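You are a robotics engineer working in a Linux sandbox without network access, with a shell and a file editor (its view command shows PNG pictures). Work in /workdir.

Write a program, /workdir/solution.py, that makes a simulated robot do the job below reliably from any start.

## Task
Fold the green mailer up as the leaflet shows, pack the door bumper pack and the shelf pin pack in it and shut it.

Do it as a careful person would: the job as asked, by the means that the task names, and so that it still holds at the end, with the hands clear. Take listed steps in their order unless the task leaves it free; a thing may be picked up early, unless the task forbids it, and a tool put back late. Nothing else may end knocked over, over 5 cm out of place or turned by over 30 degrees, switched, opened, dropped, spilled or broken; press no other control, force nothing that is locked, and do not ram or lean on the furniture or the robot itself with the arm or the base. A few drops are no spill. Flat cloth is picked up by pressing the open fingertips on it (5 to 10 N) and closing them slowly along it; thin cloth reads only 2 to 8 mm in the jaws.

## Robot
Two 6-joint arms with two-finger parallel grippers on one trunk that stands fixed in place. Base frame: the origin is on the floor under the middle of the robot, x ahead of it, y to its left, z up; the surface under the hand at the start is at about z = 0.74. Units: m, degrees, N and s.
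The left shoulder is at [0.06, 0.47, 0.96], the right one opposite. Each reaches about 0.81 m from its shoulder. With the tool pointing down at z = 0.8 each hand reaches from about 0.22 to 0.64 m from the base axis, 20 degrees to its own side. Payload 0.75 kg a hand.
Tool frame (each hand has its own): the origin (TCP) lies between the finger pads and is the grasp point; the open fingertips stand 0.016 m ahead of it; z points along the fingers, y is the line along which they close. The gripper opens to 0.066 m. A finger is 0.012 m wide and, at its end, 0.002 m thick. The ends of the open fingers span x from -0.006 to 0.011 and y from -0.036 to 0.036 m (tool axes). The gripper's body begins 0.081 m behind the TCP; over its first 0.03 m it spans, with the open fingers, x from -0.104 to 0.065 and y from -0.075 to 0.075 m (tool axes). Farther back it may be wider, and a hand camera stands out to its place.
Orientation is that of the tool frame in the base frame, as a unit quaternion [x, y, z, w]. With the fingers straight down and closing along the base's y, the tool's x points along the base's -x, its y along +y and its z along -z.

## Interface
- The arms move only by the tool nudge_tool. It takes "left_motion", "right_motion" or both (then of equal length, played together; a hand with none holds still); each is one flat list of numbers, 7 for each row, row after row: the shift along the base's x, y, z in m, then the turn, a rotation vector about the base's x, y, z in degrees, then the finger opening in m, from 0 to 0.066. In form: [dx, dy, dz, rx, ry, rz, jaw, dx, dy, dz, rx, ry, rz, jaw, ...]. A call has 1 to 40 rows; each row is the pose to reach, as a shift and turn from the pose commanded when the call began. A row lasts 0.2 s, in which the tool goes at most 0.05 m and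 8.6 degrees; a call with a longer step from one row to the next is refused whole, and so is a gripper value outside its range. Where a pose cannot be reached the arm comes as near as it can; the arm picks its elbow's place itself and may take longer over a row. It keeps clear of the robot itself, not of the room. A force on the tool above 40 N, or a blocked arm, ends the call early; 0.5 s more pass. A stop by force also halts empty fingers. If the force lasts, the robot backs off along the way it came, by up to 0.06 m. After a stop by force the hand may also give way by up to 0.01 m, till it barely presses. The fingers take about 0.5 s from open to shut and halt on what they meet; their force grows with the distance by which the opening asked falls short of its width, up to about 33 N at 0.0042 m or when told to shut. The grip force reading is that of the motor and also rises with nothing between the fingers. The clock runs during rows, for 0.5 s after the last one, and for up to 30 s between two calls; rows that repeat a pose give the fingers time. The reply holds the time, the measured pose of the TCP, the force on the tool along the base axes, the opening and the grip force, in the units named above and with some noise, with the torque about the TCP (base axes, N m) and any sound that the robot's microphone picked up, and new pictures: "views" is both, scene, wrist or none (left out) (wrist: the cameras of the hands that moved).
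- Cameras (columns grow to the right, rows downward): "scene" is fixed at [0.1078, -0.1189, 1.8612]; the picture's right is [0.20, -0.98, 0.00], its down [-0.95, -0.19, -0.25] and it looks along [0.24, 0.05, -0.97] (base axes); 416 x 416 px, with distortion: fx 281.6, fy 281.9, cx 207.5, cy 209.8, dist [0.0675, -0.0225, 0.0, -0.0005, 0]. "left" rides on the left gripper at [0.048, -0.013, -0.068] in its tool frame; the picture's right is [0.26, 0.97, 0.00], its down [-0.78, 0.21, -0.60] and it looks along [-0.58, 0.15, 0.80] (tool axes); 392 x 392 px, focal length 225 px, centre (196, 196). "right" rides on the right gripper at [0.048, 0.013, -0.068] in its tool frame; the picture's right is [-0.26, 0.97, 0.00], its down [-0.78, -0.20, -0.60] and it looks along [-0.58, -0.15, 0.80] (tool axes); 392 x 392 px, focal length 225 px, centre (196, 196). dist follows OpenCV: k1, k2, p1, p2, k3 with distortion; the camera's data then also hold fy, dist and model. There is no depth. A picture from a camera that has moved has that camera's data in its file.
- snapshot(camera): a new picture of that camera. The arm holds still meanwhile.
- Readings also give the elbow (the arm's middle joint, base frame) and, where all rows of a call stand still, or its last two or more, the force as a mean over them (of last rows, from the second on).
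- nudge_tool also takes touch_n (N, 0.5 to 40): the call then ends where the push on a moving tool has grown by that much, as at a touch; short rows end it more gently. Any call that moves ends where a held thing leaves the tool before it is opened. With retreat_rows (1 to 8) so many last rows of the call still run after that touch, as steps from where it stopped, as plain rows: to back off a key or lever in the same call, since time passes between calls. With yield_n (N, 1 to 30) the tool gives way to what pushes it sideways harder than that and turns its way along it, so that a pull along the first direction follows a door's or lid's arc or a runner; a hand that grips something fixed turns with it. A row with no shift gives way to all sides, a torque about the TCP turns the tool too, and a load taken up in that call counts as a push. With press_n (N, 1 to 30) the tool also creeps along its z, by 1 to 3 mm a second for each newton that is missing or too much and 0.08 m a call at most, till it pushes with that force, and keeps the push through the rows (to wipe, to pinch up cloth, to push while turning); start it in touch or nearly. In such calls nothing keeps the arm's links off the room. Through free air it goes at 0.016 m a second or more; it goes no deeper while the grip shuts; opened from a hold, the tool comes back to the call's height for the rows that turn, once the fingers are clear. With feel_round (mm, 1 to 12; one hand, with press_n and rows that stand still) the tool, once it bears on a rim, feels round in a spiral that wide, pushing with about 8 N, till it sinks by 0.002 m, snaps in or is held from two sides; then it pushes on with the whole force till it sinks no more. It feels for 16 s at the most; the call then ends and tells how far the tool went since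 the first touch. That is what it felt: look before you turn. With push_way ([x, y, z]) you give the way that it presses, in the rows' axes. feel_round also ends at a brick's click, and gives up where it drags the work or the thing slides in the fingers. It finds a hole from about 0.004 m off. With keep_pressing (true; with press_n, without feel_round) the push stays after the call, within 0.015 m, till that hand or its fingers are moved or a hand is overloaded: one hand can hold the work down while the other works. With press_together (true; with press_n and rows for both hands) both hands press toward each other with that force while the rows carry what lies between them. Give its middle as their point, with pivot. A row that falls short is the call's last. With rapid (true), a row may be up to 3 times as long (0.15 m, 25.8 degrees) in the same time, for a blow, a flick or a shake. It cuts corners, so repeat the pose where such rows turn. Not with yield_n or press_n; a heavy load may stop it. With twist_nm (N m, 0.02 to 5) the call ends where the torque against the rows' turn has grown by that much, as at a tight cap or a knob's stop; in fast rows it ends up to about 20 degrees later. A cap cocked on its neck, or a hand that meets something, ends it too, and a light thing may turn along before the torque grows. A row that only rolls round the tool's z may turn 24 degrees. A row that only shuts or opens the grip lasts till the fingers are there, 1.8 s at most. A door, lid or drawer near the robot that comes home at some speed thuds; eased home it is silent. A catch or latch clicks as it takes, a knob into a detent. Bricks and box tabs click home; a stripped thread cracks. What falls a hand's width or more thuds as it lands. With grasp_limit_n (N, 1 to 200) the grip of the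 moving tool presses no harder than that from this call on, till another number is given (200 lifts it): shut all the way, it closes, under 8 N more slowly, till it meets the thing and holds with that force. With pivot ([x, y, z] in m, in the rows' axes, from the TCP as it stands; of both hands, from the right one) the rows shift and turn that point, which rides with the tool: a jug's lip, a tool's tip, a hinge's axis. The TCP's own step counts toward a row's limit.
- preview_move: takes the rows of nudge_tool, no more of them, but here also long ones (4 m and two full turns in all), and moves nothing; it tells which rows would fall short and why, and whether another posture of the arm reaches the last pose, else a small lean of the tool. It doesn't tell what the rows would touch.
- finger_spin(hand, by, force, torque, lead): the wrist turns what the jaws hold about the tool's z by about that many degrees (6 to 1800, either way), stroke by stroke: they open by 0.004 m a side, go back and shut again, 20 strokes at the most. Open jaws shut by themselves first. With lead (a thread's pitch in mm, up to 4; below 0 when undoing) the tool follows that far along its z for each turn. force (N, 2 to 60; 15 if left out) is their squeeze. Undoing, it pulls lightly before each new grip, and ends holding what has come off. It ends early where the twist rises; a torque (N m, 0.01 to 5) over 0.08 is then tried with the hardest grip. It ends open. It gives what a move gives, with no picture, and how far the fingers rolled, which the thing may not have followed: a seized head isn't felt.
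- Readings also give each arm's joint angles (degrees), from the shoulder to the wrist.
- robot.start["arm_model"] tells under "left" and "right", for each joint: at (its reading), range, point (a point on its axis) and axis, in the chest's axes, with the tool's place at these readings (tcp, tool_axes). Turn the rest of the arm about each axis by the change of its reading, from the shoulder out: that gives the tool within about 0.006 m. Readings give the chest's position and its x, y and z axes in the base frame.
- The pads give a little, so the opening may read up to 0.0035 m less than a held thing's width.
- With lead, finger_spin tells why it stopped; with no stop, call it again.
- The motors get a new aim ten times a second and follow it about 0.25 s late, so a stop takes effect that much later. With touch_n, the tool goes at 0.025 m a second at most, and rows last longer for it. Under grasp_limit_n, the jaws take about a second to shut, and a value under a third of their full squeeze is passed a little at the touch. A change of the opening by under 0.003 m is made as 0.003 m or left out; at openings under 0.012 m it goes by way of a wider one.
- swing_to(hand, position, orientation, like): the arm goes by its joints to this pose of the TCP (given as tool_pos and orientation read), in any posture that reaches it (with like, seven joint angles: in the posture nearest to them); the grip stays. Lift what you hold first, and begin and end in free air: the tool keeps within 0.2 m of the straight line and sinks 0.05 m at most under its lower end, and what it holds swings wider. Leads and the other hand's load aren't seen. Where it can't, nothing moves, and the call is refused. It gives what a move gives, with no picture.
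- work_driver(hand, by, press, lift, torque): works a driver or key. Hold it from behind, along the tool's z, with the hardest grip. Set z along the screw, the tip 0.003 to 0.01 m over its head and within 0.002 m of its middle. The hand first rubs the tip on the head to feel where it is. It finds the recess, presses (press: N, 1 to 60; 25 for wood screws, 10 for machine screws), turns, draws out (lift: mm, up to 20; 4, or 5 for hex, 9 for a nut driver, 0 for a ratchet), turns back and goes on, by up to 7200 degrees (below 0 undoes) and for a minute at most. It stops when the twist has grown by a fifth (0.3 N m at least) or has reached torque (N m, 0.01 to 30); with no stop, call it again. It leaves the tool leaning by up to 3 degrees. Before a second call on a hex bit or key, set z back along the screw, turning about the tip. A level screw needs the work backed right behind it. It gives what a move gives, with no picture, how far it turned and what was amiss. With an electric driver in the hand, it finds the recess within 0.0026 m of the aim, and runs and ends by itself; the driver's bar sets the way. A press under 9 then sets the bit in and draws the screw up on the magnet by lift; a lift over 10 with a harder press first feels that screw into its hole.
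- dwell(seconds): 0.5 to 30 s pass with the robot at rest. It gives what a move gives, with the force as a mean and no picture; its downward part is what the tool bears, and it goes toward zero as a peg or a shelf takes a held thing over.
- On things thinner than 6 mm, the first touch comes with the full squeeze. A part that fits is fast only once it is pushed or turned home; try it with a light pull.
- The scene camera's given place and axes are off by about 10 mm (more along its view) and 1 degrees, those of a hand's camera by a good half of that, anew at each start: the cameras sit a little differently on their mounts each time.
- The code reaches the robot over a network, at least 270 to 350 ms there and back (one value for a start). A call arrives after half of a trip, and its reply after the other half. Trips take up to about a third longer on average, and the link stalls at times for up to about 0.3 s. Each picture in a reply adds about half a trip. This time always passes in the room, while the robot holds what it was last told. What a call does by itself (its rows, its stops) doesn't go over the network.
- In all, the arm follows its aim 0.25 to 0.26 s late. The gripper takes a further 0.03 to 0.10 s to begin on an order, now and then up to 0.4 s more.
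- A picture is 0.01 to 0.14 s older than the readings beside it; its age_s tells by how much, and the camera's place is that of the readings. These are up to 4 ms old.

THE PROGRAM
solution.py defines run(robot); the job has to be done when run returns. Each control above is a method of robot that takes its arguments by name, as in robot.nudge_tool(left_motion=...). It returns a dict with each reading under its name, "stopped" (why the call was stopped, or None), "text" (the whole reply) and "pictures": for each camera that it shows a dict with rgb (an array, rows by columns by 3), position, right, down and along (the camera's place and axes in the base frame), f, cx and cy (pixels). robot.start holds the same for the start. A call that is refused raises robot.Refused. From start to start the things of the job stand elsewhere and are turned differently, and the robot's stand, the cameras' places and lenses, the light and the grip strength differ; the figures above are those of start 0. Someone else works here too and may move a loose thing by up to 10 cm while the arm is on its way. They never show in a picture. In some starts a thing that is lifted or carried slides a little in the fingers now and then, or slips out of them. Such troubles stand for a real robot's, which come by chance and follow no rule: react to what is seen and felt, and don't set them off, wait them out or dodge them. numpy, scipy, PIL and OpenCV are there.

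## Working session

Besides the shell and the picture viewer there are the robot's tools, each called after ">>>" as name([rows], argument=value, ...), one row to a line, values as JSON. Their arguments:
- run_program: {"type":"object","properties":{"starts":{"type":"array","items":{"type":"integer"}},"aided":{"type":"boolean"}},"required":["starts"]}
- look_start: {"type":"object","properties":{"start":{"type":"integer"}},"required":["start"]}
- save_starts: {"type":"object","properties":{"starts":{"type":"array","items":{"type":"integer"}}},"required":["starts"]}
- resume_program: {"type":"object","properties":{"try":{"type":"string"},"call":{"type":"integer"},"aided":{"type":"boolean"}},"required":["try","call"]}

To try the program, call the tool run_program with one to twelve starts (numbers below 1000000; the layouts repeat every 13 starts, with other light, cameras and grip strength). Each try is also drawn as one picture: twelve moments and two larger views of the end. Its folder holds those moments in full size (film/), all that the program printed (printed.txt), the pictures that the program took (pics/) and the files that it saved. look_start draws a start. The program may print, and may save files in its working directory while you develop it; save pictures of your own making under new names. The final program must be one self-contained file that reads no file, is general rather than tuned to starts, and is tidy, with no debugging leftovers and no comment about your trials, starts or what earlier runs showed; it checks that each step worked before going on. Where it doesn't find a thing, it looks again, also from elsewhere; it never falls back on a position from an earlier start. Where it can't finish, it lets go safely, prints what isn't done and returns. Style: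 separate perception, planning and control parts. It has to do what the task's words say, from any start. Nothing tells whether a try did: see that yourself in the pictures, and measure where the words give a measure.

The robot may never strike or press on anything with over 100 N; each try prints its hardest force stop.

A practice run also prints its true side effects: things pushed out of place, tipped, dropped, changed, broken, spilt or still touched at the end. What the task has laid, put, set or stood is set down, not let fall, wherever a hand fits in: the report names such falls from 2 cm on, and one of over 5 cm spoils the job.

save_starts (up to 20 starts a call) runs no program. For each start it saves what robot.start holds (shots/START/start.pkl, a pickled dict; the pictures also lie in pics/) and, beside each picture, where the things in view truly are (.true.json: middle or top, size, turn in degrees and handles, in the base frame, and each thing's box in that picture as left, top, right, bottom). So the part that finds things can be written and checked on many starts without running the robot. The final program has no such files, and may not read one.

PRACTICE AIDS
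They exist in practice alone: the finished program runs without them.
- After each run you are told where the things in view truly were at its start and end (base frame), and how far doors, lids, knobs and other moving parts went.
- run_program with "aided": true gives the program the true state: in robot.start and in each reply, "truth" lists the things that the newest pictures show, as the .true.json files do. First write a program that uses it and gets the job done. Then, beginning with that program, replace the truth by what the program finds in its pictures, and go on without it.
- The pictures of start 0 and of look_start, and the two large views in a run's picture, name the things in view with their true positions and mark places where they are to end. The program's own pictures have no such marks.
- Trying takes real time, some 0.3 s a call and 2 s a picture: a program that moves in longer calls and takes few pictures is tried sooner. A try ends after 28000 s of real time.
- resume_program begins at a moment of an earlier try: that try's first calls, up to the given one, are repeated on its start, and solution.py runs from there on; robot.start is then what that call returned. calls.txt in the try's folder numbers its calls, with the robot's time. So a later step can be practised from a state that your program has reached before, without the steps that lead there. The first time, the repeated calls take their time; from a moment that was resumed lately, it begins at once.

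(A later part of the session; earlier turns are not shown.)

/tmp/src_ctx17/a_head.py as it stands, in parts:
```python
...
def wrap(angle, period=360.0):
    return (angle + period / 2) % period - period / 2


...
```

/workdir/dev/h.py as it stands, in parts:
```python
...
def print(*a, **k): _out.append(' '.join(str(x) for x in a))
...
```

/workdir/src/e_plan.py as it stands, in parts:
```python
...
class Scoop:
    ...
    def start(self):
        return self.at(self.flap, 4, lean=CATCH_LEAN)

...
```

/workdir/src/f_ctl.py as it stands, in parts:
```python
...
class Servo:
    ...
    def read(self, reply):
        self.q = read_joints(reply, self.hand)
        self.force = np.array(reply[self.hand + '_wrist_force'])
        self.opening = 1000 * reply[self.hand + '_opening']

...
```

```bash
cd /workdir; cp -r src /tmp/src_ctx18; cat src/d_see.py
```

```text
# ======================================================================= perception

def square(size):
    return np.ones((size, size), np.uint8)


class Camera:
    """A pinhole camera: its place, its axes (right, down, along) as columns, and its lens."""

    def __init__(self, place, axes, focal, centre):
        self.place, self.axes, self.focal, self.centre = place, axes, focal, centre

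    def moved(self, pivot, rotation, shift):
        return Camera(pivot + rotation @ (self.place - pivot) + shift, rotation @ self.axes, self.focal, self.centre)

    def pixels(self, points):
        """Picture coordinates, counted from the picture's corner."""
        local = (points - self.place) @ self.axes
        return local[..., :2] / np.maximum(local[..., 2:], 1.0) * self.focal + self.centre

    def on_level(self, pixels, height):
        rays = np.c_[(pixels - self.centre) / self.focal, np.ones(len(pixels))] @ self.axes.T
        return self.place + rays * (height - self.place[2]) / np.minimum(rays[:, 2:], -1e-3)

    def fill(self, canvas, points, colour):
        """Paints the convex figure that these points span; what is too near is cut off."""
        depth = (points - self.place) @ self.axes[:, 2] - 10
        if depth.min() < 0:
            near, far = depth < 0, depth >= 0
            share = depth[far, None] / (depth[far, None] - depth[near])
            cuts = points[far, None] + share[..., None] * (points[near] - points[far, None])
            points = np.r_[points[far], cuts.reshape(-1, 3)]
        if len(points) > 2:
            spots = self.pixels(points) * len(canvas) / (2 * self.centre[1]) - 0.5
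            cv2.fillConvexPoly(canvas, cv2.convexHull(np.round(16 * spots).astype(np.int32)), colour, shift=4)


def card_share(rgb, greenness):
    """How much of each pixel is card. `greenness` (0 on the table, 1 on card) is blind to shade but favours the
    brighter side of an edge, so along edges the share comes from the green excess of the pixels around."""
    red, green, blue = np.moveaxis(cv2.GaussianBlur(rgb.astype(np.float32), (0, 0), 0.5), 2, 0)
    excess, smooth = green - np.maximum(red, blue), cv2.GaussianBlur(greenness, (0, 0), 0.7)
    sure, bare = (smooth > 0.6).astype(np.float32), (smooth < 0.25).astype(np.float32)
    nearby = lambda image: cv2.GaussianBlur(image, (0, 0), 1.8)
    high, low = (nearby(excess * mask) / (nearby(mask) + 1e-6) for mask in (sure, bare))
    share = np.clip((excess - low) / np.maximum(high - low, 5), 0, 1)
    edge = (nearby(sure) > 0.02) & (nearby(bare) > 0.02)
    return np.maximum(np.clip((greenness - 0.2) / 0.6, 0, 1), share * edge).astype(np.float32)


def patches(colour):
    """Where a colour is strong, with the parts next to that in which glare has paled it."""
    strong, weak = (cv2.morphologyEx((colour > least).astype(np.uint8), cv2.MORPH_OPEN, square(3)) for least in (0.47, 0.23))
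    labels = cv2.connectedComponents(weak)[1]
    return np.isin(labels, labels[strong > 0])


class View:
    """A picture of a hand's camera, or of the scene camera, sorted into card, packs and the robot's own dark parts."""

    def __init__(self, picture, hand=None, q=None):
        self.hand, self.q = hand, q
        axes = Rotation.from_matrix(np.c_[picture['right'], picture['down'], picture['along']]).as_matrix()
        self.as_read = Camera(1000 * np.array(picture['position']), axes, picture['f'],
                              np.array([picture['cx'], picture['cy']], float))
        red, green, blue = np.moveaxis(np.log(picture['rgb'].astype(np.float32) + 6), 2, 0)
        tint = green - np.maximum(red, blue)
        smooth, light = cv2.GaussianBlur(tint, (0, 0), 1.2), np.maximum(red, green)
        bright = light > np.percentile(light, 95) - 0.75
        card = np.percentile(np.r_[smooth[bright & (smooth > 0.15)], [0.25] * 200], 35)
        table = np.median(np.r_[smooth[bright & (smooth < 0.05)], [-0.07] * 200])
        pale = np.percentile(np.r_[light[smooth > 0.15], [np.percentile(light, 95) - 0.3] * 200], 85)
        self.card = card_share(picture['rgb'], (tint - table) / (card - table))
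        warmth = cv2.GaussianBlur(np.minimum(red, green) - blue, (0, 0), 0.8)
        wood = np.median(np.r_[warmth[bright & (smooth < 0.05)], [0.2] * 200])
        self.packs = {'door bumper pack': patches((min(wood, 0.2) - warmth) * (blue > green)),
                      'shelf pin pack': patches((warmth - wood) * (np.abs(red - green - 0.05 + table) < 0.2))}
        robot = ((light < pale - 0.3) & (smooth < 0.75 * card)).astype(np.uint8)
        hidden = robot | np.any(list(self.packs.values()), 0)
        self.clear = 1 - cv2.dilate(cv2.morphologyEx(hidden, cv2.MORPH_OPEN, square(5)), square(7)).astype(np.float32)

    def camera(self, calibration):
        """The camera where it truly was."""
        (tcp, axes), (tip, true_axes) = forward(self.hand, self.q), calibration.tip(self.q)
        camera = self.as_read.moved(tcp, true_axes @ axes.T, tip - TCP_TO_TIP * true_axes[:, 2] - tcp)
        return camera.moved(camera.place, turn(true_axes @ calibration.tilt), true_axes @ calibration.mount)


def beside_fingers(views):
    """The part of a camera's picture that the open fingers leave free, from views of many places."""
    fingers = (np.mean([view.clear for view in views], 0) < 0.55).astype(np.uint8)
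    return 1 - cv2.morphologyEx(fingers, cv2.MORPH_OPEN, square(9)).astype(np.float32)


def far_to_near(corners, normals, eye):
    """An order of the panels in which none hides a later one."""
    middles = np.array([points.mean(0) for points in corners])
    toward = normals * np.sign(((eye - middles) * normals).sum(1))[:, None]
    heights = [points @ toward.T - (middles * toward).sum(1) for points in corners]
    lowest, highest = np.array([h.min(0) for h in heights]), np.array([h.max(0) for h in heights])
    hides, left, order = np.minimum(-lowest.T, highest), list(range(len(corners))), []
    while left:
        order.append(left.pop(int(np.maximum(hides[np.ix_(left, left)] - 1, 0).sum(1).argmin())))
    return order


def paint_mailer(canvas, camera, mailer):
    """Paints the mailer as the camera should see it: its faces white, its cut edges black."""
    names = [name for name in PANELS if not mailer.covered(name)]
    corners = [mailer.corners(name) for name in names]
    normals = np.array([mailer.pose(name)[0][:, 2] for name in names])
    for i in far_to_near(corners, normals, camera.place):
        name, points = names[i], corners[i]
        lift = normals[i] * np.sign((camera.place - points[0]) @ normals[i]) * CARD / 2
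        camera.fill(canvas, np.r_[points + lift, points - lift], 255)
        if len(CUT_SIDES[name]):
            rim = points[CUT_SIDES[name]]
            facing = np.cross(rim[:, 1] - rim[:, 0], normals[i])
            facing *= np.sign(((rim[:, 0] - points.mean(0)) * facing).sum(1))[:, None]
            for side in rim[((camera.place - rim[:, 0]) * facing).sum(1) > 0]:
                camera.fill(canvas, np.r_[side + lift, side - lift], 0)
            camera.fill(canvas, points + lift, 255)
        for slot, hand in SLOTS if name == 'base' else ():
            if not mailer.locked(hand):
                camera.fill(canvas, slot @ mailer.pose(name)[0].T + mailer.pose(name)[1] + lift, 0)


class Match:
    """Compares what was seen in some pictures with paintings of a model."""

    def __init__(self, seen, weights, paint):
        self.seen, self.weights, self.paint = seen, weights, paint
        self.shrunk = {}

    def gap(self, model, shrink, blur):
        """Blurred difference between painting and pictures, at a `shrink`th of their size."""
        size = len(self.seen[0]) // shrink
        small = lambda image: cv2.resize(image, (size, size), interpolation=cv2.INTER_AREA)
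        if shrink not in self.shrunk:
            self.shrunk[shrink] = [(small(s * w), small(w)) for s, w in zip(self.seen, self.weights)]
        gaps = []
        for i, (seen, weight) in enumerate(self.shrunk[shrink]):
            canvas = np.zeros((3 * size, 3 * size), np.uint8)
            self.paint(canvas, i, model)
            gaps.append(cv2.GaussianBlur(small(canvas) * weight / 255 - seen, (0, 0), blur).ravel())
        return np.concatenate(gaps) * shrink

    def cost(self, model, shrink=2):
        """About how many pixels differ."""
        return shrink * float(np.abs(self.gap(model, shrink, 0.8)).sum())

    def refine(self, build, values, steps, spread, stages=((4, 2.0), (2, 1.5), (2, 0.8), (1, 1.0))):
        """Gauss-Newton from coarse to fine, on the numbers from which `build` makes the model. `steps` move an edge
        by a pixel or so; `spread` is how far each number may lie from its first value. Gives the model and how much
        the pictures tell about the numbers."""
        first, values, prior = np.array(values, float), np.array(values, float), np.diag(np.asarray(spread) ** -2.0)
        for shrink, blur in stages:
            gap_at, reach = lambda v: self.gap(build(v), shrink, blur), np.asarray(steps) * shrink * blur
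            slopes = np.array([(gap_at(values + e) - gap_at(values - e)) / np.float32(2 * e.sum()) for e in np.diag(reach)])
            told, gap = slopes @ slopes.T / 4, gap_at(values)
            for _ in range(6):
                change = -np.linalg.solve(told + prior, slopes @ gap / 4 + prior @ (values - first))
                change /= max(1, np.abs(change / reach).max() / 2.5)
                trial = gap_at(values + change)
                if trial @ trial > gap @ gap:
                    break
                values, gap = values + change, trial
                if np.abs(change / reach).max() < 0.05:
                    break
        return build(values), told


def card_match(views, paint):
    return Match([view.card for view in views], [view.clear for view in views], paint)


def mailer_match(views, calibrations):
    cameras = [view.camera(calibrations[view.hand]) for view in views]
    return card_match(views, lambda canvas, i, mailer: paint_mailer(canvas, cameras[i], mailer))


def find_blank(views, calibrations):
    """Rough place of the flat blank: slides and turns its outline over a plan of the table."""
    cell, corner, size = 6.0, np.array([-100.0, -600.0]), 200
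    grid = np.dstack([*(corner[:, None, None] + cell * np.mgrid[:size, :size]), np.full((size, size), TABLE)])
    votes, count = np.zeros((size, size), np.float32), 0.5
    for view in views:
        camera = view.camera(calibrations[view.hand])
        spots = camera.pixels(grid).astype(np.float32)
        clear = cv2.remap(view.clear, spots, None, cv2.INTER_LINEAR)
        votes, count = votes + clear * (2 * cv2.remap(view.card, spots, None, cv2.INTER_LINEAR) - 1), count + clear
    best = []
    for yaw in range(-180, 180, 4):
        stencil, flat = np.zeros((111, 111), np.float32), Mailer(0, 0, yaw)
        for name in PANELS:
            cv2.fillConvexPoly(stencil, np.round(flat.corners(name)[:, 1::-1] / cell + 55).astype(np.int32), 1)
        score = cv2.filter2D(votes / count, -1, stencil, borderType=cv2.BORDER_CONSTANT) / stencil.sum()
        best.append((score.max(), *(corner + cell * np.array(np.unravel_index(score.argmax(), score.shape))), yaw))
    return Mailer(*max(best)[1:]) if max(best)[0] > 0.35 else None


def shapes(part):
    """The ways in which a part of the mailer may stand, each as the angles of its creases."""
    hand, kind = part.split()[0], part.split()[-1]
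    if kind == 'side':
        raised = [(outer, outer / 3) for outer in range(0, 91, 10)]
        return [side_angles(hand, *pair) for pair in [*raised, *product(range(30, 81, 10), (75, 95, 115)), (90, 180)]]
    spans = {'back': {'back': range(0, 101, 10), 'lid': range(-45, 16, 15)},
             'lid': {'lid': range(-45, 91, 9), 'tuck': range(0, 106, 15)},
             'ear': {part: range(-40, 121, 10)}}.get(kind, {part: range(0, 111, 10)})
    return [dict(zip(spans, angles)) for angles in product(*spans.values())]


def track(views, calibrations, mailer, choices=(), drift=15.0):
    """Fits the mailer's place and its bent creases to the views. Each of the `choices` lists shapes of one part, of
    which the best is taken first. Gives the mailer and the share of the card in view that it does not explain."""
    match = mailer_match(views, calibrations)
    loose = {name for choice in choices for name in choice[0] if not name.endswith(('top', 'inner'))}
    for stages in (((8, 2.0), (4, 2.0))[drift < 8:], ((4, 1.5), (4, 0.8)), ((4, 0.8), (2, 1.0), (1, 1.0))):
        for choice in choices:
            mailer = min([mailer] + [mailer.folded(angles) for angles in choice], key=match.cost)
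        names = [name for name in CREASES if (name in loose or mailer[name]) and not mailer.fixed(name)]
        names = names if stages[-1][1] < 2 else []
        mailer, _ = match.refine(
            lambda v, rest=mailer: rest.placed(*v[:3]).folded(dict(zip(names, v[3:]))),
            [*mailer.place, *(mailer[name] for name in names)],
            [1, 1, 0.4, *(0.4 if name in ('back', 'lid') else 1 for name in names)],
            [drift, drift, drift / 2, *(20 if name in loose else 4 for name in names)], stages)
    return mailer, match.cost(mailer) / (1 + sum((view.card * view.clear).sum() for view in views))


def search(views, calibrations, mailer):
    """Rough place of a mailer that has been pushed away."""
    match, shifts = mailer_match(views, calibrations), range(-120, 121, 30)
    return min((mailer.placed(*(mailer.place + change)) for change in product(shifts, shifts, range(-40, 41, 20))),
               key=lambda guess: match.cost(guess, 8))


def pack_blobs(name, view):
    """Outlines of the patches that have the colour of that pack, the largest first."""
    mask = cv2.morphologyEx(view.packs[name].astype(np.uint8), cv2.MORPH_CLOSE, square(5))
    blobs = cv2.findContours(cv2.morphologyEx(mask, cv2.MORPH_OPEN, square(3)), cv2.RETR_EXTERNAL, cv2.CHAIN_APPROX_SIMPLE)[0]
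    return sorted(map(cv2.convexHull, blobs), key=cv2.contourArea, reverse=True)


def glimpse(name, views):
    """Rough place on the table of as much of the pack as one of the views shows; None if none does."""
    for view in views:
        for blob in pack_blobs(name, view):
            outline = view.as_read.on_level(blob[:, 0] + 0.5, TABLE + 12)[:, :2].astype(np.float32)
            x, y = cv2.minAreaRect(outline)[0]
            if 300 < cv2.contourArea(outline) < 16000 and 160 < x < 720 and abs(y) < 680:
                return np.array([x, y, TABLE])
    return None


def find_pack(name, views, calibrations, floor=TABLE):
    """The pack of that name as it lies on a level, from the views that show it best; None if none does."""
    found, (length, width, height) = [], Pack.SIZES[name]
    for view in views:
        for blob in pack_blobs(name, view)[:1]:
            camera = view.camera(calibrations[view.hand])
            outline = camera.on_level(blob[:, 0] + 0.5, floor + height * 0.7)[:, :2].astype(np.float32)
            share = cv2.contourArea(outline) / (length * width)
            if 0.45 < share < 2.4 and cv2.contourArea(blob) > 150:
                seen = cv2.fillConvexPoly(np.zeros_like(view.card), blob, 1)
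                found.append((cv2.contourArea(blob) * min(share, 1) ** 3, cv2.minAreaRect(outline)[0], camera, seen,
                              np.maximum(view.clear, cv2.dilate(seen, square(9)))))
    if not found:
        return None
    _, middles, cameras, seen, weights = zip(*sorted(found, key=lambda item: -item[0])[:2])
    match = Match(seen, weights, lambda canvas, i, pack: cameras[i].fill(canvas, pack.corners(), 255))
    build = lambda values: Pack(name, *values, floor)
    start = min(((*middles[0], yaw) for yaw in range(0, 180, 12)), key=lambda values: match.cost(build(values)))
    return match.refine(build, start, [1, 1, 2], [30, 30, 30])[0]


def unscreened(view, camera, mailer, point):
    """The part of a view in which neither the robot nor the mailer can hide a thing at that point."""
    canvas = view.clear.copy()
    for name in PANELS:
        panel = mailer.frame(name)
        if np.prod((np.array([camera.place, point]) - panel.origin) @ panel.normal) < 0:
            camera.fill(canvas, mailer.corners(name), 0)
    return cv2.erode(canvas, square(5))


def find_fallen(name, views, calibrations, mailer):
    """The pack of that name, however it lies in, on or by the box; None unless two of the views show it."""
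    shown = [(view, view.camera(calibrations[view.hand]), cv2.fillConvexPoly(np.zeros_like(view.card), blob, 1))
             for view in views for blob in pack_blobs(name, view)[:1] if cv2.contourArea(blob) > 60]
    if len(shown) < 2:
        return None
    _, cameras, seen = zip(*shown)
    rays = np.array([[camera.on_level(np.argwhere(mask).mean(0)[None, ::-1], height)[0] for _, camera, mask in shown]
                     for height in TABLE + np.arange(9, 80, 2)])
    x, y, z = middle = rays[rays.var(1).sum(1).argmin()].mean(0)
    weights = [np.maximum(unscreened(view, camera, mailer, middle), mask) for view, camera, mask in shown]
    match = Match(seen, weights, lambda canvas, i, pack: cameras[i].fill(canvas, pack.corners(), 255))
    build, floor = lambda values: Pack(name, *values), TABLE + CARD * mailer.holds(middle)

    def best(floor, tilts, spread):
        starts = sorted(product([x], [y], range(-90, 90, 18), [floor], tilts, tilts), key=lambda v: match.cost(build(v), 4))
        return min((match.refine(build, start, [1, 1, 2, 1, 2, 3], [20, 20, 40, *spread])[0] for start in starts[:4]),
                   key=match.cost)
    level = best(floor, [0], [0.01, 0.01, 0.01])
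    other = min(best(z - 9, [0], [20, 0.01, 0.01]), best(floor, range(-90, 90, 18), [0.01, 40, 60]), key=match.cost)
    return other if match.cost(other) < 0.6 * match.cost(level) - 0.05 * np.sum(seen) else level


class Sighting:
    """The camera's pose against the flat blank in one view, and how well that view fixes it."""

    def __init__(self, view, calibration, mailer, rough):
        self.view, self.mailer, start = view, mailer, view.camera(calibration)
        green = np.argwhere(view.card * view.clear > 0.5)[::20, ::-1]
        self.pivot = np.median(start.on_level(np.r_[green, [start.centre]], TABLE), axis=0)
        placed = lambda values: start.moved(self.pivot, about(values[:3], 1), values[3:])
        match = card_match([view], lambda canvas, _, camera: paint_mailer(canvas, camera, mailer))
        stages = ((8, 2.0), (8, 1.0), (4, 1.5), (4, 0.8), (2, 1.0)) if rough else ((2, 1.0), (1, 1.0), (1, 0.8))
        self.camera, told = match.refine(placed, np.zeros(6), [1.2, 1.2, 0.5, 1, 1, 2.5], [3, 3, 6, 30, 30, 12], stages)
        doubt = np.linalg.inv(told + 1e-4 * np.eye(6)) + np.diag([0.08, 0.08, 0.05, 0.3, 0.3, 0.3]) ** 2
        self.scale = np.linalg.cholesky(np.linalg.inv(doubt)).T

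    def miss(self, calibration, mailer):
        """How far off this view is, in units of its doubt, with the arm so and the blank there."""
        camera = self.view.camera(calibration).moved(
            mailer.at(), about(Z, self.mailer.yaw - mailer.yaw), self.mailer.at() - mailer.at())
        spin = turn_between(self.camera.axes, camera.axes)
        shift = camera.place - self.camera.moved(self.pivot, turn(spin), 0).place
        return self.scale @ np.r_[np.degrees(spin), shift]


def calibrate(views, mailer):
    """Finds the errors of both arms and cameras, and the flat blank's place, from many views of it. Also gives how
    far each view disagrees, in units of its doubt."""
    spread = np.array([0.7, 0.5, 0.7, 2, 2, 2, 4, 4, 3, 4, 4, 9, 0.5, 0.5, 0.5])
    values = np.r_[np.zeros(30), mailer.place]
    unpack = lambda v: ({hand: Calibration(hand, v[15 * i:15 * i + 15]) for i, hand in enumerate(HANDS)},
                        Mailer(*v[30:]))
    for rough in (True, False):
        calibrations, mailer = unpack(values)
        sightings = [Sighting(view, calibrations[view.hand], mailer, rough) for view in views]

        def misses(v):
            arms, blank_now = unpack(v)
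            return np.concatenate([s.miss(arms[s.view.hand], blank_now) for s in sightings] + [v[:30] / np.tile(spread, 2)])
        for loss in ('soft_l1', 'cauchy'):
            values = least_squares(misses, values, loss=loss, f_scale=2.0, max_nfev=25).x
    return (*unpack(values), np.linalg.norm(misses(values)[:-30].reshape(-1, 6), axis=1))
```

```bash
cd /workdir; awk 'length>120 && !/self\.note/ {print FILENAME":"FNR": "length}' src/*.py | tr '\n' ' '; python3 -c "import black" ; python3 -c "import yapf"; python3 -c "import autopep8"; python3 -c "import pyflakes"; cat dev/ed.py
```

```text
src/d_see.py:53: 125 src/d_see.py:159: 124 src/d_see.py:242: 126 src/d_see.py:303: 124 src/d_see.py:347: 124 src/e_plan.py:21: 122 src/e_plan.py:70: 141 src/e_plan.py:76: 139 src/e_plan.py:88: 132 src/e_plan.py:97: 126 src/e_plan.py:100: 124 src/e_plan.py:107: 133 src/e_plan.py:137: 128 src/e_plan.py:185: 130 src/e_plan.py:196: 124 src/e_plan.py:200: 125 src/e_plan.py:213: 123 src/e_plan.py:214: 121 src/e_plan.py:240: 127 src/e_plan.py:247: 126 src/e_plan.py:256: 132 src/e_plan.py:258: 124 src/e_plan.py:325: 140 src/e_plan.py:331: 128 src/e_plan.py:356: 122 src/e_plan.py:389: 121 src/e_plan.py:391: 129 src/e_plan.py:401: 125 src/f_ctl.py:127: 121 src/f_ctl.py:164: 123 src/f_ctl.py:210: 127 src/g_job.py:15: 122 src/g_job.py:57: 130 src/g_job.py:59: 132 src/g_job.py:79: 129 src/g_job.py:82: 135 src/g_job.py:88: 124 src/g_job.py:108: 139 src/g_job.py:194: 122 src/g_job.py:243: 148 src/g_job.py:300: 127 src/g_job.py:314: 147 src/g_job.py:348: 122 src/g_job.py:353: 131 src/g_job.py:368: 129 src/g_job.py:385: 123 src/g_job.py:390: 121 src/g_job.py:405: 134 src/g_job.py:454: 125 src/g_job.py:473: 121 src/g_job.py:482: 128 src/g_job.py:504: 123 src/g_job.py:520: 135 src/g_job.py:532: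 146 src/g_job.py:562: 132 src/g_job.py:567: 138 src/g_job.py:579: 122 src/g_job.py:588: 124 def sub(f, a, b, n=1):
    f='/workdir/'+f; s=open(f).read(); assert s.count(a)>=1, (f,a); open(f,'w').write(s.replace(a,b) if n==0 else s.replace(a,b,n))
def cut(f, a, b, new):
    f='/workdir/'+f; s=open(f).read(); i=s.index(a); j=s.index(b,i+1) if b else len(s); open(f,'w').write(s[:i]+new+s[j:])
A,B,C,D,P,F,G='src/a_head.py src/b_arm.py src/c_mailer.py src/d_see.py src/e_plan.py src/f_ctl.py src/g_job.py'.split()Traceback (most recent call last):
  File "<string>", line 1, in <module>
    import black
ModuleNotFoundError: No module named 'black'
Traceback (most recent call last):
  File "<string>", line 1, in <module>
    import yapf
ModuleNotFoundError: No module named 'yapf'
Traceback (most recent call last):
  File "<string>", line 1, in <module>
    import autopep8
ModuleNotFoundError: No module named 'autopep8'
Traceback (most recent call last):
  File "<string>", line 1, in <module>
    import pyflakes
ModuleNotFoundError: No module named 'pyflakes'
```

```bash
cd /workdir; cat > dev/wrap.py <<'EOF'
# wrap.py: breaks source lines over 120 columns inside brackets; the AST must stay the same
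import glob,ast,tokenize,io
LIM=120
def once(s):
    lines=s.split('\n'); toks=list(tokenize.generate_tokens(io.StringIO(s).readline))
    for n,l in enumerate(lines,1):
        if len(l)<=LIM or 'self.note' in l or (f,l) in bad: continue
        stack=[]; cands=[]; prev=None
        for t in toks:
            if t.start[0]>n: break
            if t.start[0]==n and stack and prev and prev.start[0]==n and t.type not in (tokenize.NL,tokenize.NEWLINE):
                kind=None
                if t.string in ('for',): kind=0
                elif t.string in ('if','else','or','and'): kind=1
                elif prev.string==',' and t.string not in ')]}': kind=1.5
                elif t.string in '+-' and t.start[1]>prev.end[1] and l[t.end[1]]==' ': kind=2
                elif t.string in ('*','@','/') and t.start[1]>prev.end[1] and l[t.end[1]]==' ': kind=3
                elif prev.string in '([{' and t.string not in ')]}': kind=5
                if kind is not None:
                    o=stack[-1]; col=o.end[1]
                    base=len(lines[o.start[0]-1])-len(lines[o.start[0]-1].lstrip())
                    if kind==5 or not lines[o.start[0]-1][o.end[1]:].strip(): col=base+4
                    head=l[:t.start[1]].rstrip(); tail=' '*col+l[t.start[1]:]
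                    if len(head)<=LIM and len(tail)<=LIM: cands.append((len(stack)*2+kind+abs(len(head)-len(tail))/40,head,tail))
            if t.type==tokenize.OP and t.string in '([{': stack.append(t)
            elif t.type==tokenize.OP and t.string in ')]}': stack.pop()
            prev=t
        if cands:
            _,h,t=min(cands); print(h);print(t); lines[n-1:n]=[h,t]; return '\n'.join(lines)
        bad.add((f,l)); print('BY HAND',f,n,l)
    return s
bad=set()
for f in sorted(glob.glob('/workdir/src/*.py')):
    s0=s=open(f).read()
    while True:
        t=once(s)
        if t==s: break
        s=t
    assert ast.dump(ast.parse(s))==ast.dump(ast.parse(s0)); open(f,'w').write(s)
EOF
python3 dev/wrap.py
```

```text
    strong, weak = (cv2.morphologyEx((colour > least).astype(np.uint8), cv2.MORPH_OPEN, square(3))
                    for least in (0.47, 0.23))
            slopes = np.array([(gap_at(values + e) - gap_at(values - e)) / np.float32(2 * e.sum())
                               for e in np.diag(reach)])
    blobs = cv2.findContours(cv2.morphologyEx(mask, cv2.MORPH_OPEN, square(3)),
                             cv2.RETR_EXTERNAL, cv2.CHAIN_APPROX_SIMPLE)[0]
        starts = sorted(product([x], [y], range(-90, 90, 18), [floor], tilts, tilts),
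                        key=lambda v: match.cost(build(v), 4))
            return np.concatenate([s.miss(arms[s.view.hand], blank_now)
                                   for s in sightings] + [v[:30] / np.tile(spread, 2)])
    'right': [(81, 19, 113, -80, 61, -35), (31, 47, 65, 70, 72, 93),
              (24, 30, 113, 104, 61, 58), (53, 0, 126, 75, 24, 37),
    return [viewing(hand, np.array([x, y, TABLE + 30]),
                    Z + more * (0.42 * outward(hand) - (0.48 if hand == 'left' else 0.08) * X), distance)
    return [viewing(hand, spot, Z + lean * unit((SHOULDER[hand] - spot) * (1, 1, 0)), distance)
            for lean in (0.25, 0, 0.5, 0.8, 1.2, -0.3)]
    stages = [start, (min(start[0], end[0]), *end[1:]),
              end] if mailer.away(place) > 50 and end[0] > start[0] + 20 else [start, end]
        choices = [[mailer.at(right * SIDE[hand], back, CARD) for mailer in route]
                   for back in (0, 15, -15, 30, -30, 45, -45)]
        ways.append([Goal(spots[0], axes, 0)]
                    + [Goal(end, axes, push=DRAG_FORCE * (TABLE_FRICTION * unit(end - start) - Z))
    return Goal(mailer.frame('front').at(42, 22 * SIDE[hand]),
                leaning(SIDE[hand] * mailer.right, 8, SIDE[hand] * mailer.right), jaw)
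                   about(long_side * np.sign(long_side[1]), tilt)
                   @ leaning(-way * long_side, GRASP_LEAN, way * long_side), jaw)
        way = [self.at(self.flap.bent(angle), -1, push=-SCOOP_FORCE * self.flap.out
                       + Z * angle / 25, lean=CATCH_LEAN + angle / 4)
        return self.at(frame, -depth, -2, crease_moment(self.name, angle)
                       / (self.length - depth) * frame.normal, lean, jaw)
        return [self.bending(self.flap.bent(angle), angle, min(angle / 2.5, 16),
                             jaw=np.interp(angle, [70, 110], [OPEN, 32]))
    push = mailer.frame('back', back).way(-np.interp(back, [30, 65, 85, 118, 135, 155], [0, 5, 14, 16, 10, 5.5]),
                                          0, force)
    return wing_pinch(mailer, hand, back, lid, wing, tilt,
                      push=push + 0.1 * SIDE[hand] * min(push[2], 0) * mailer.right)
    return Goal(ear.at(47, 80 * end, -5),
                tool_axes(-up, mailer.way(side * cosd(EAR_CAMERA[wall]), sind(EAR_CAMERA[wall]))), 0,
    way = [ear_push(mailer, hand, wall, angle, np.clip((angle - first - 24) / 30, 0, 1))
           for angle in np.r_[first:top:9, top]]
    ear = mailer.folded({crease: mailer[crease] + share * (angle - mailer[crease])
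                         for crease, angle in square.items()}).frame(name)
    return Goal(ear.at(28, height if wall == 'back' else -height),
                leaning(outward(hand), 8, -outward(hand)), 0, -force * Z)
    return by_finger(point, axes, jaw, flat.normal,
                     -share * crease_moment(hand + ' wing', angle) / radius * max(sind(angle), 0) * flat.out)
    return ([wing_push(mailer, hand, angle, 44, np.interp(angle, [110, 134], [20, 0]), 1)
             for angle in np.r_[first:top:8, top]],
    return by_finger(point + 2 * up, tool_axes(mailer.right * sind(22) - up * cosd(22), -mailer.right),
                     OPEN, mailer.back)
        end = pack_place(mailer,
                         hand).tip if pack.flat else mailer.at(-40 * np.sign((top - mailer.at()) @ mailer.right))
        choices = [leaning(unit((mailer.at(right * SIDE[hand], -150) - top) * (1, 1, 0)), 15, mailer.back)
                   for right in (0, 200)]
BY HAND /workdir/src/e_plan.py 423     """Whether the pack lies under the lid, clear of the wings and the tuck flap; the first one leaves room for the other."""
            postures = [self.servo[hand].calibration.joints_for(goal.tip + shift, goal.axes)
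                        for goal in np.ravel(choice)
                     *(Goal(np.r_[back[:2], height])
                       for height in TABLE + np.array([110, 150, 190]) if height > back[2])):
        self._follow({hand: self._ramp(hand, rest[0], (0.35, 0.7)) + rest
                      for hand, rest in rests.items()}, options, tries - 1)
                ('fold the outer side walls', self.outer_walls),
                ('lock the right side wall', lambda: self.side('right')),
            views = self.views_from({hand: Goal(np.array([340, 40, height]) + 240 * outward(hand), DOWN, OPEN)
                                     for hand in HANDS})
                views += self.views_from({hand: Goal(*hands[hand].calibration.tip(np.radians(q)))
                                          for hand, q in zip(HANDS, poses)})
            views = self.views_from({hand: self.hands.reachable(hand, overviews(self.mailer, hand, distance))
                                     for hand in HANDS})
                seen = min(seen, track(views, calibrations, search(views, calibrations, self.mailer), choices),
                           key=lambda fit: fit[1])
                choices += [shapes(part) for part in ('back', 'front')
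                            if part not in parts and not self.mailer.fixed(part)]
                views = [view for first in (3, 0)[not near_box:]
                         for view in self.views_from({hand: hands.reachable(hand, poses[first:])})]
                self.achieve(lambda: self.lies_in_box(hand)
                             and hand in self.set_down, lambda: self.put_in(hand), tries=9)
        hands.move({hand: [wall_pinch(mailer, hand).shifted(offset + 5 * Z),
                           wall_pinch(self.mailer, hand).shifted(offset + 5 * Z)]}, 12, free=True)
        hands.move({'right': [Goal(back[-4].tip), Goal(back[0].tip, push=0 * Z),
                              Goal(back[0].tip + 12 * scoop.flap.out)]}, 10)
            hands.move({'left': scoop.under(40) + [scoop.bending(scoop.flap.bent(8), 20, 14, 45)]
                        + wing_entry(self.mailer, 'left', stages[0])}, 6)
        self.mailer = mailer.folded({'back': 86, 'lid': -37, 'left wing': 5,
                                     'left back ear': -25, 'right back ear': -25})
            left_open = lambda: [name for name in names if self.mailer[name] < 85.5
                                 and self.top(name) > self.bent.get(name, 0) + 2
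            hands.move({hand: [ear_push(self.mailer, hand, wall, *row)
                               for row in between([(top, 1), (88, 0), (60, 0)], 4)]}, 15)
        hands.move({hand: [Goal(way[-4].tip), Goal(way[11].tip, push=0 * Z), Goal(way[10].tip + 25 * scoop.flap.out)]},
                   15)
BY HAND /workdir/src/g_job.py 405         """The inner wall's tabs click into the base; without a click, a wall that stays down after all tries must do."""
        self.hands.move({hand: [ear_press(self.mailer, hand, wall, *row)
                                for row in between([(0, 0), (0, 3), (1, EAR_FORCE)], 6)]}, 4)
        self.mailer = mailer.folded({hand + ' outer': 90, hand + ' top': 81,
                                     hand + ' inner': 99, 'front': 90.5, 'back': 89})
BY HAND /workdir/src/g_job.py 490         """Bears down and rocks the wall: leaning in, the inner finger drags the tabs into their slots; leaning out, with
            hands.move({hand: [Goal(spot, wall_grip(self.mailer, hand, share * lean).axes)
                               for share in np.linspace(-0.8, 1, 8)]
BY HAND /workdir/src/g_job.py 522         """Takes the tuck flap from the side, leads lid and flap through those angles, and lets go where they will rest."""
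        open_wings = lambda: [hand for hand, name in names.items()
                              if self.mailer[name] < (84 if self.bent.get(name, 0) < 170 else 72)]
            hands.move({hand: [Goal(way[-1].tip - 4 * mailer.frame('lid').normal, jaw=0, push=0 * Z)] + [Goal()] * 7},
                       8, grasp_limit_n=CARD_GRIP)
        hands.move({'left': [first] + [corner_grip(mailer, *row)
                                       for row in between([start, upright], 8)] + [Goal(push=-6 * Z)]}, 8)
        hands.move({'left': [corner_grip(mailer, *row) for row in between([(70, 128, 0), (72, 112, 25)], 8)]},
                   8, grasp_limit_n=FULL_GRIP)
        hands.move({'left': [lid_press(self.mailer, angle) for angle in np.r_[lid:92:2, 92.5]] + [Goal(push=-12 * Z)]},
                   8)
BY HAND /workdir/src/g_job.py 611         """A lid that has sprung half open is bent back, since the pinch on its crease needs it to push against the hand."""
```

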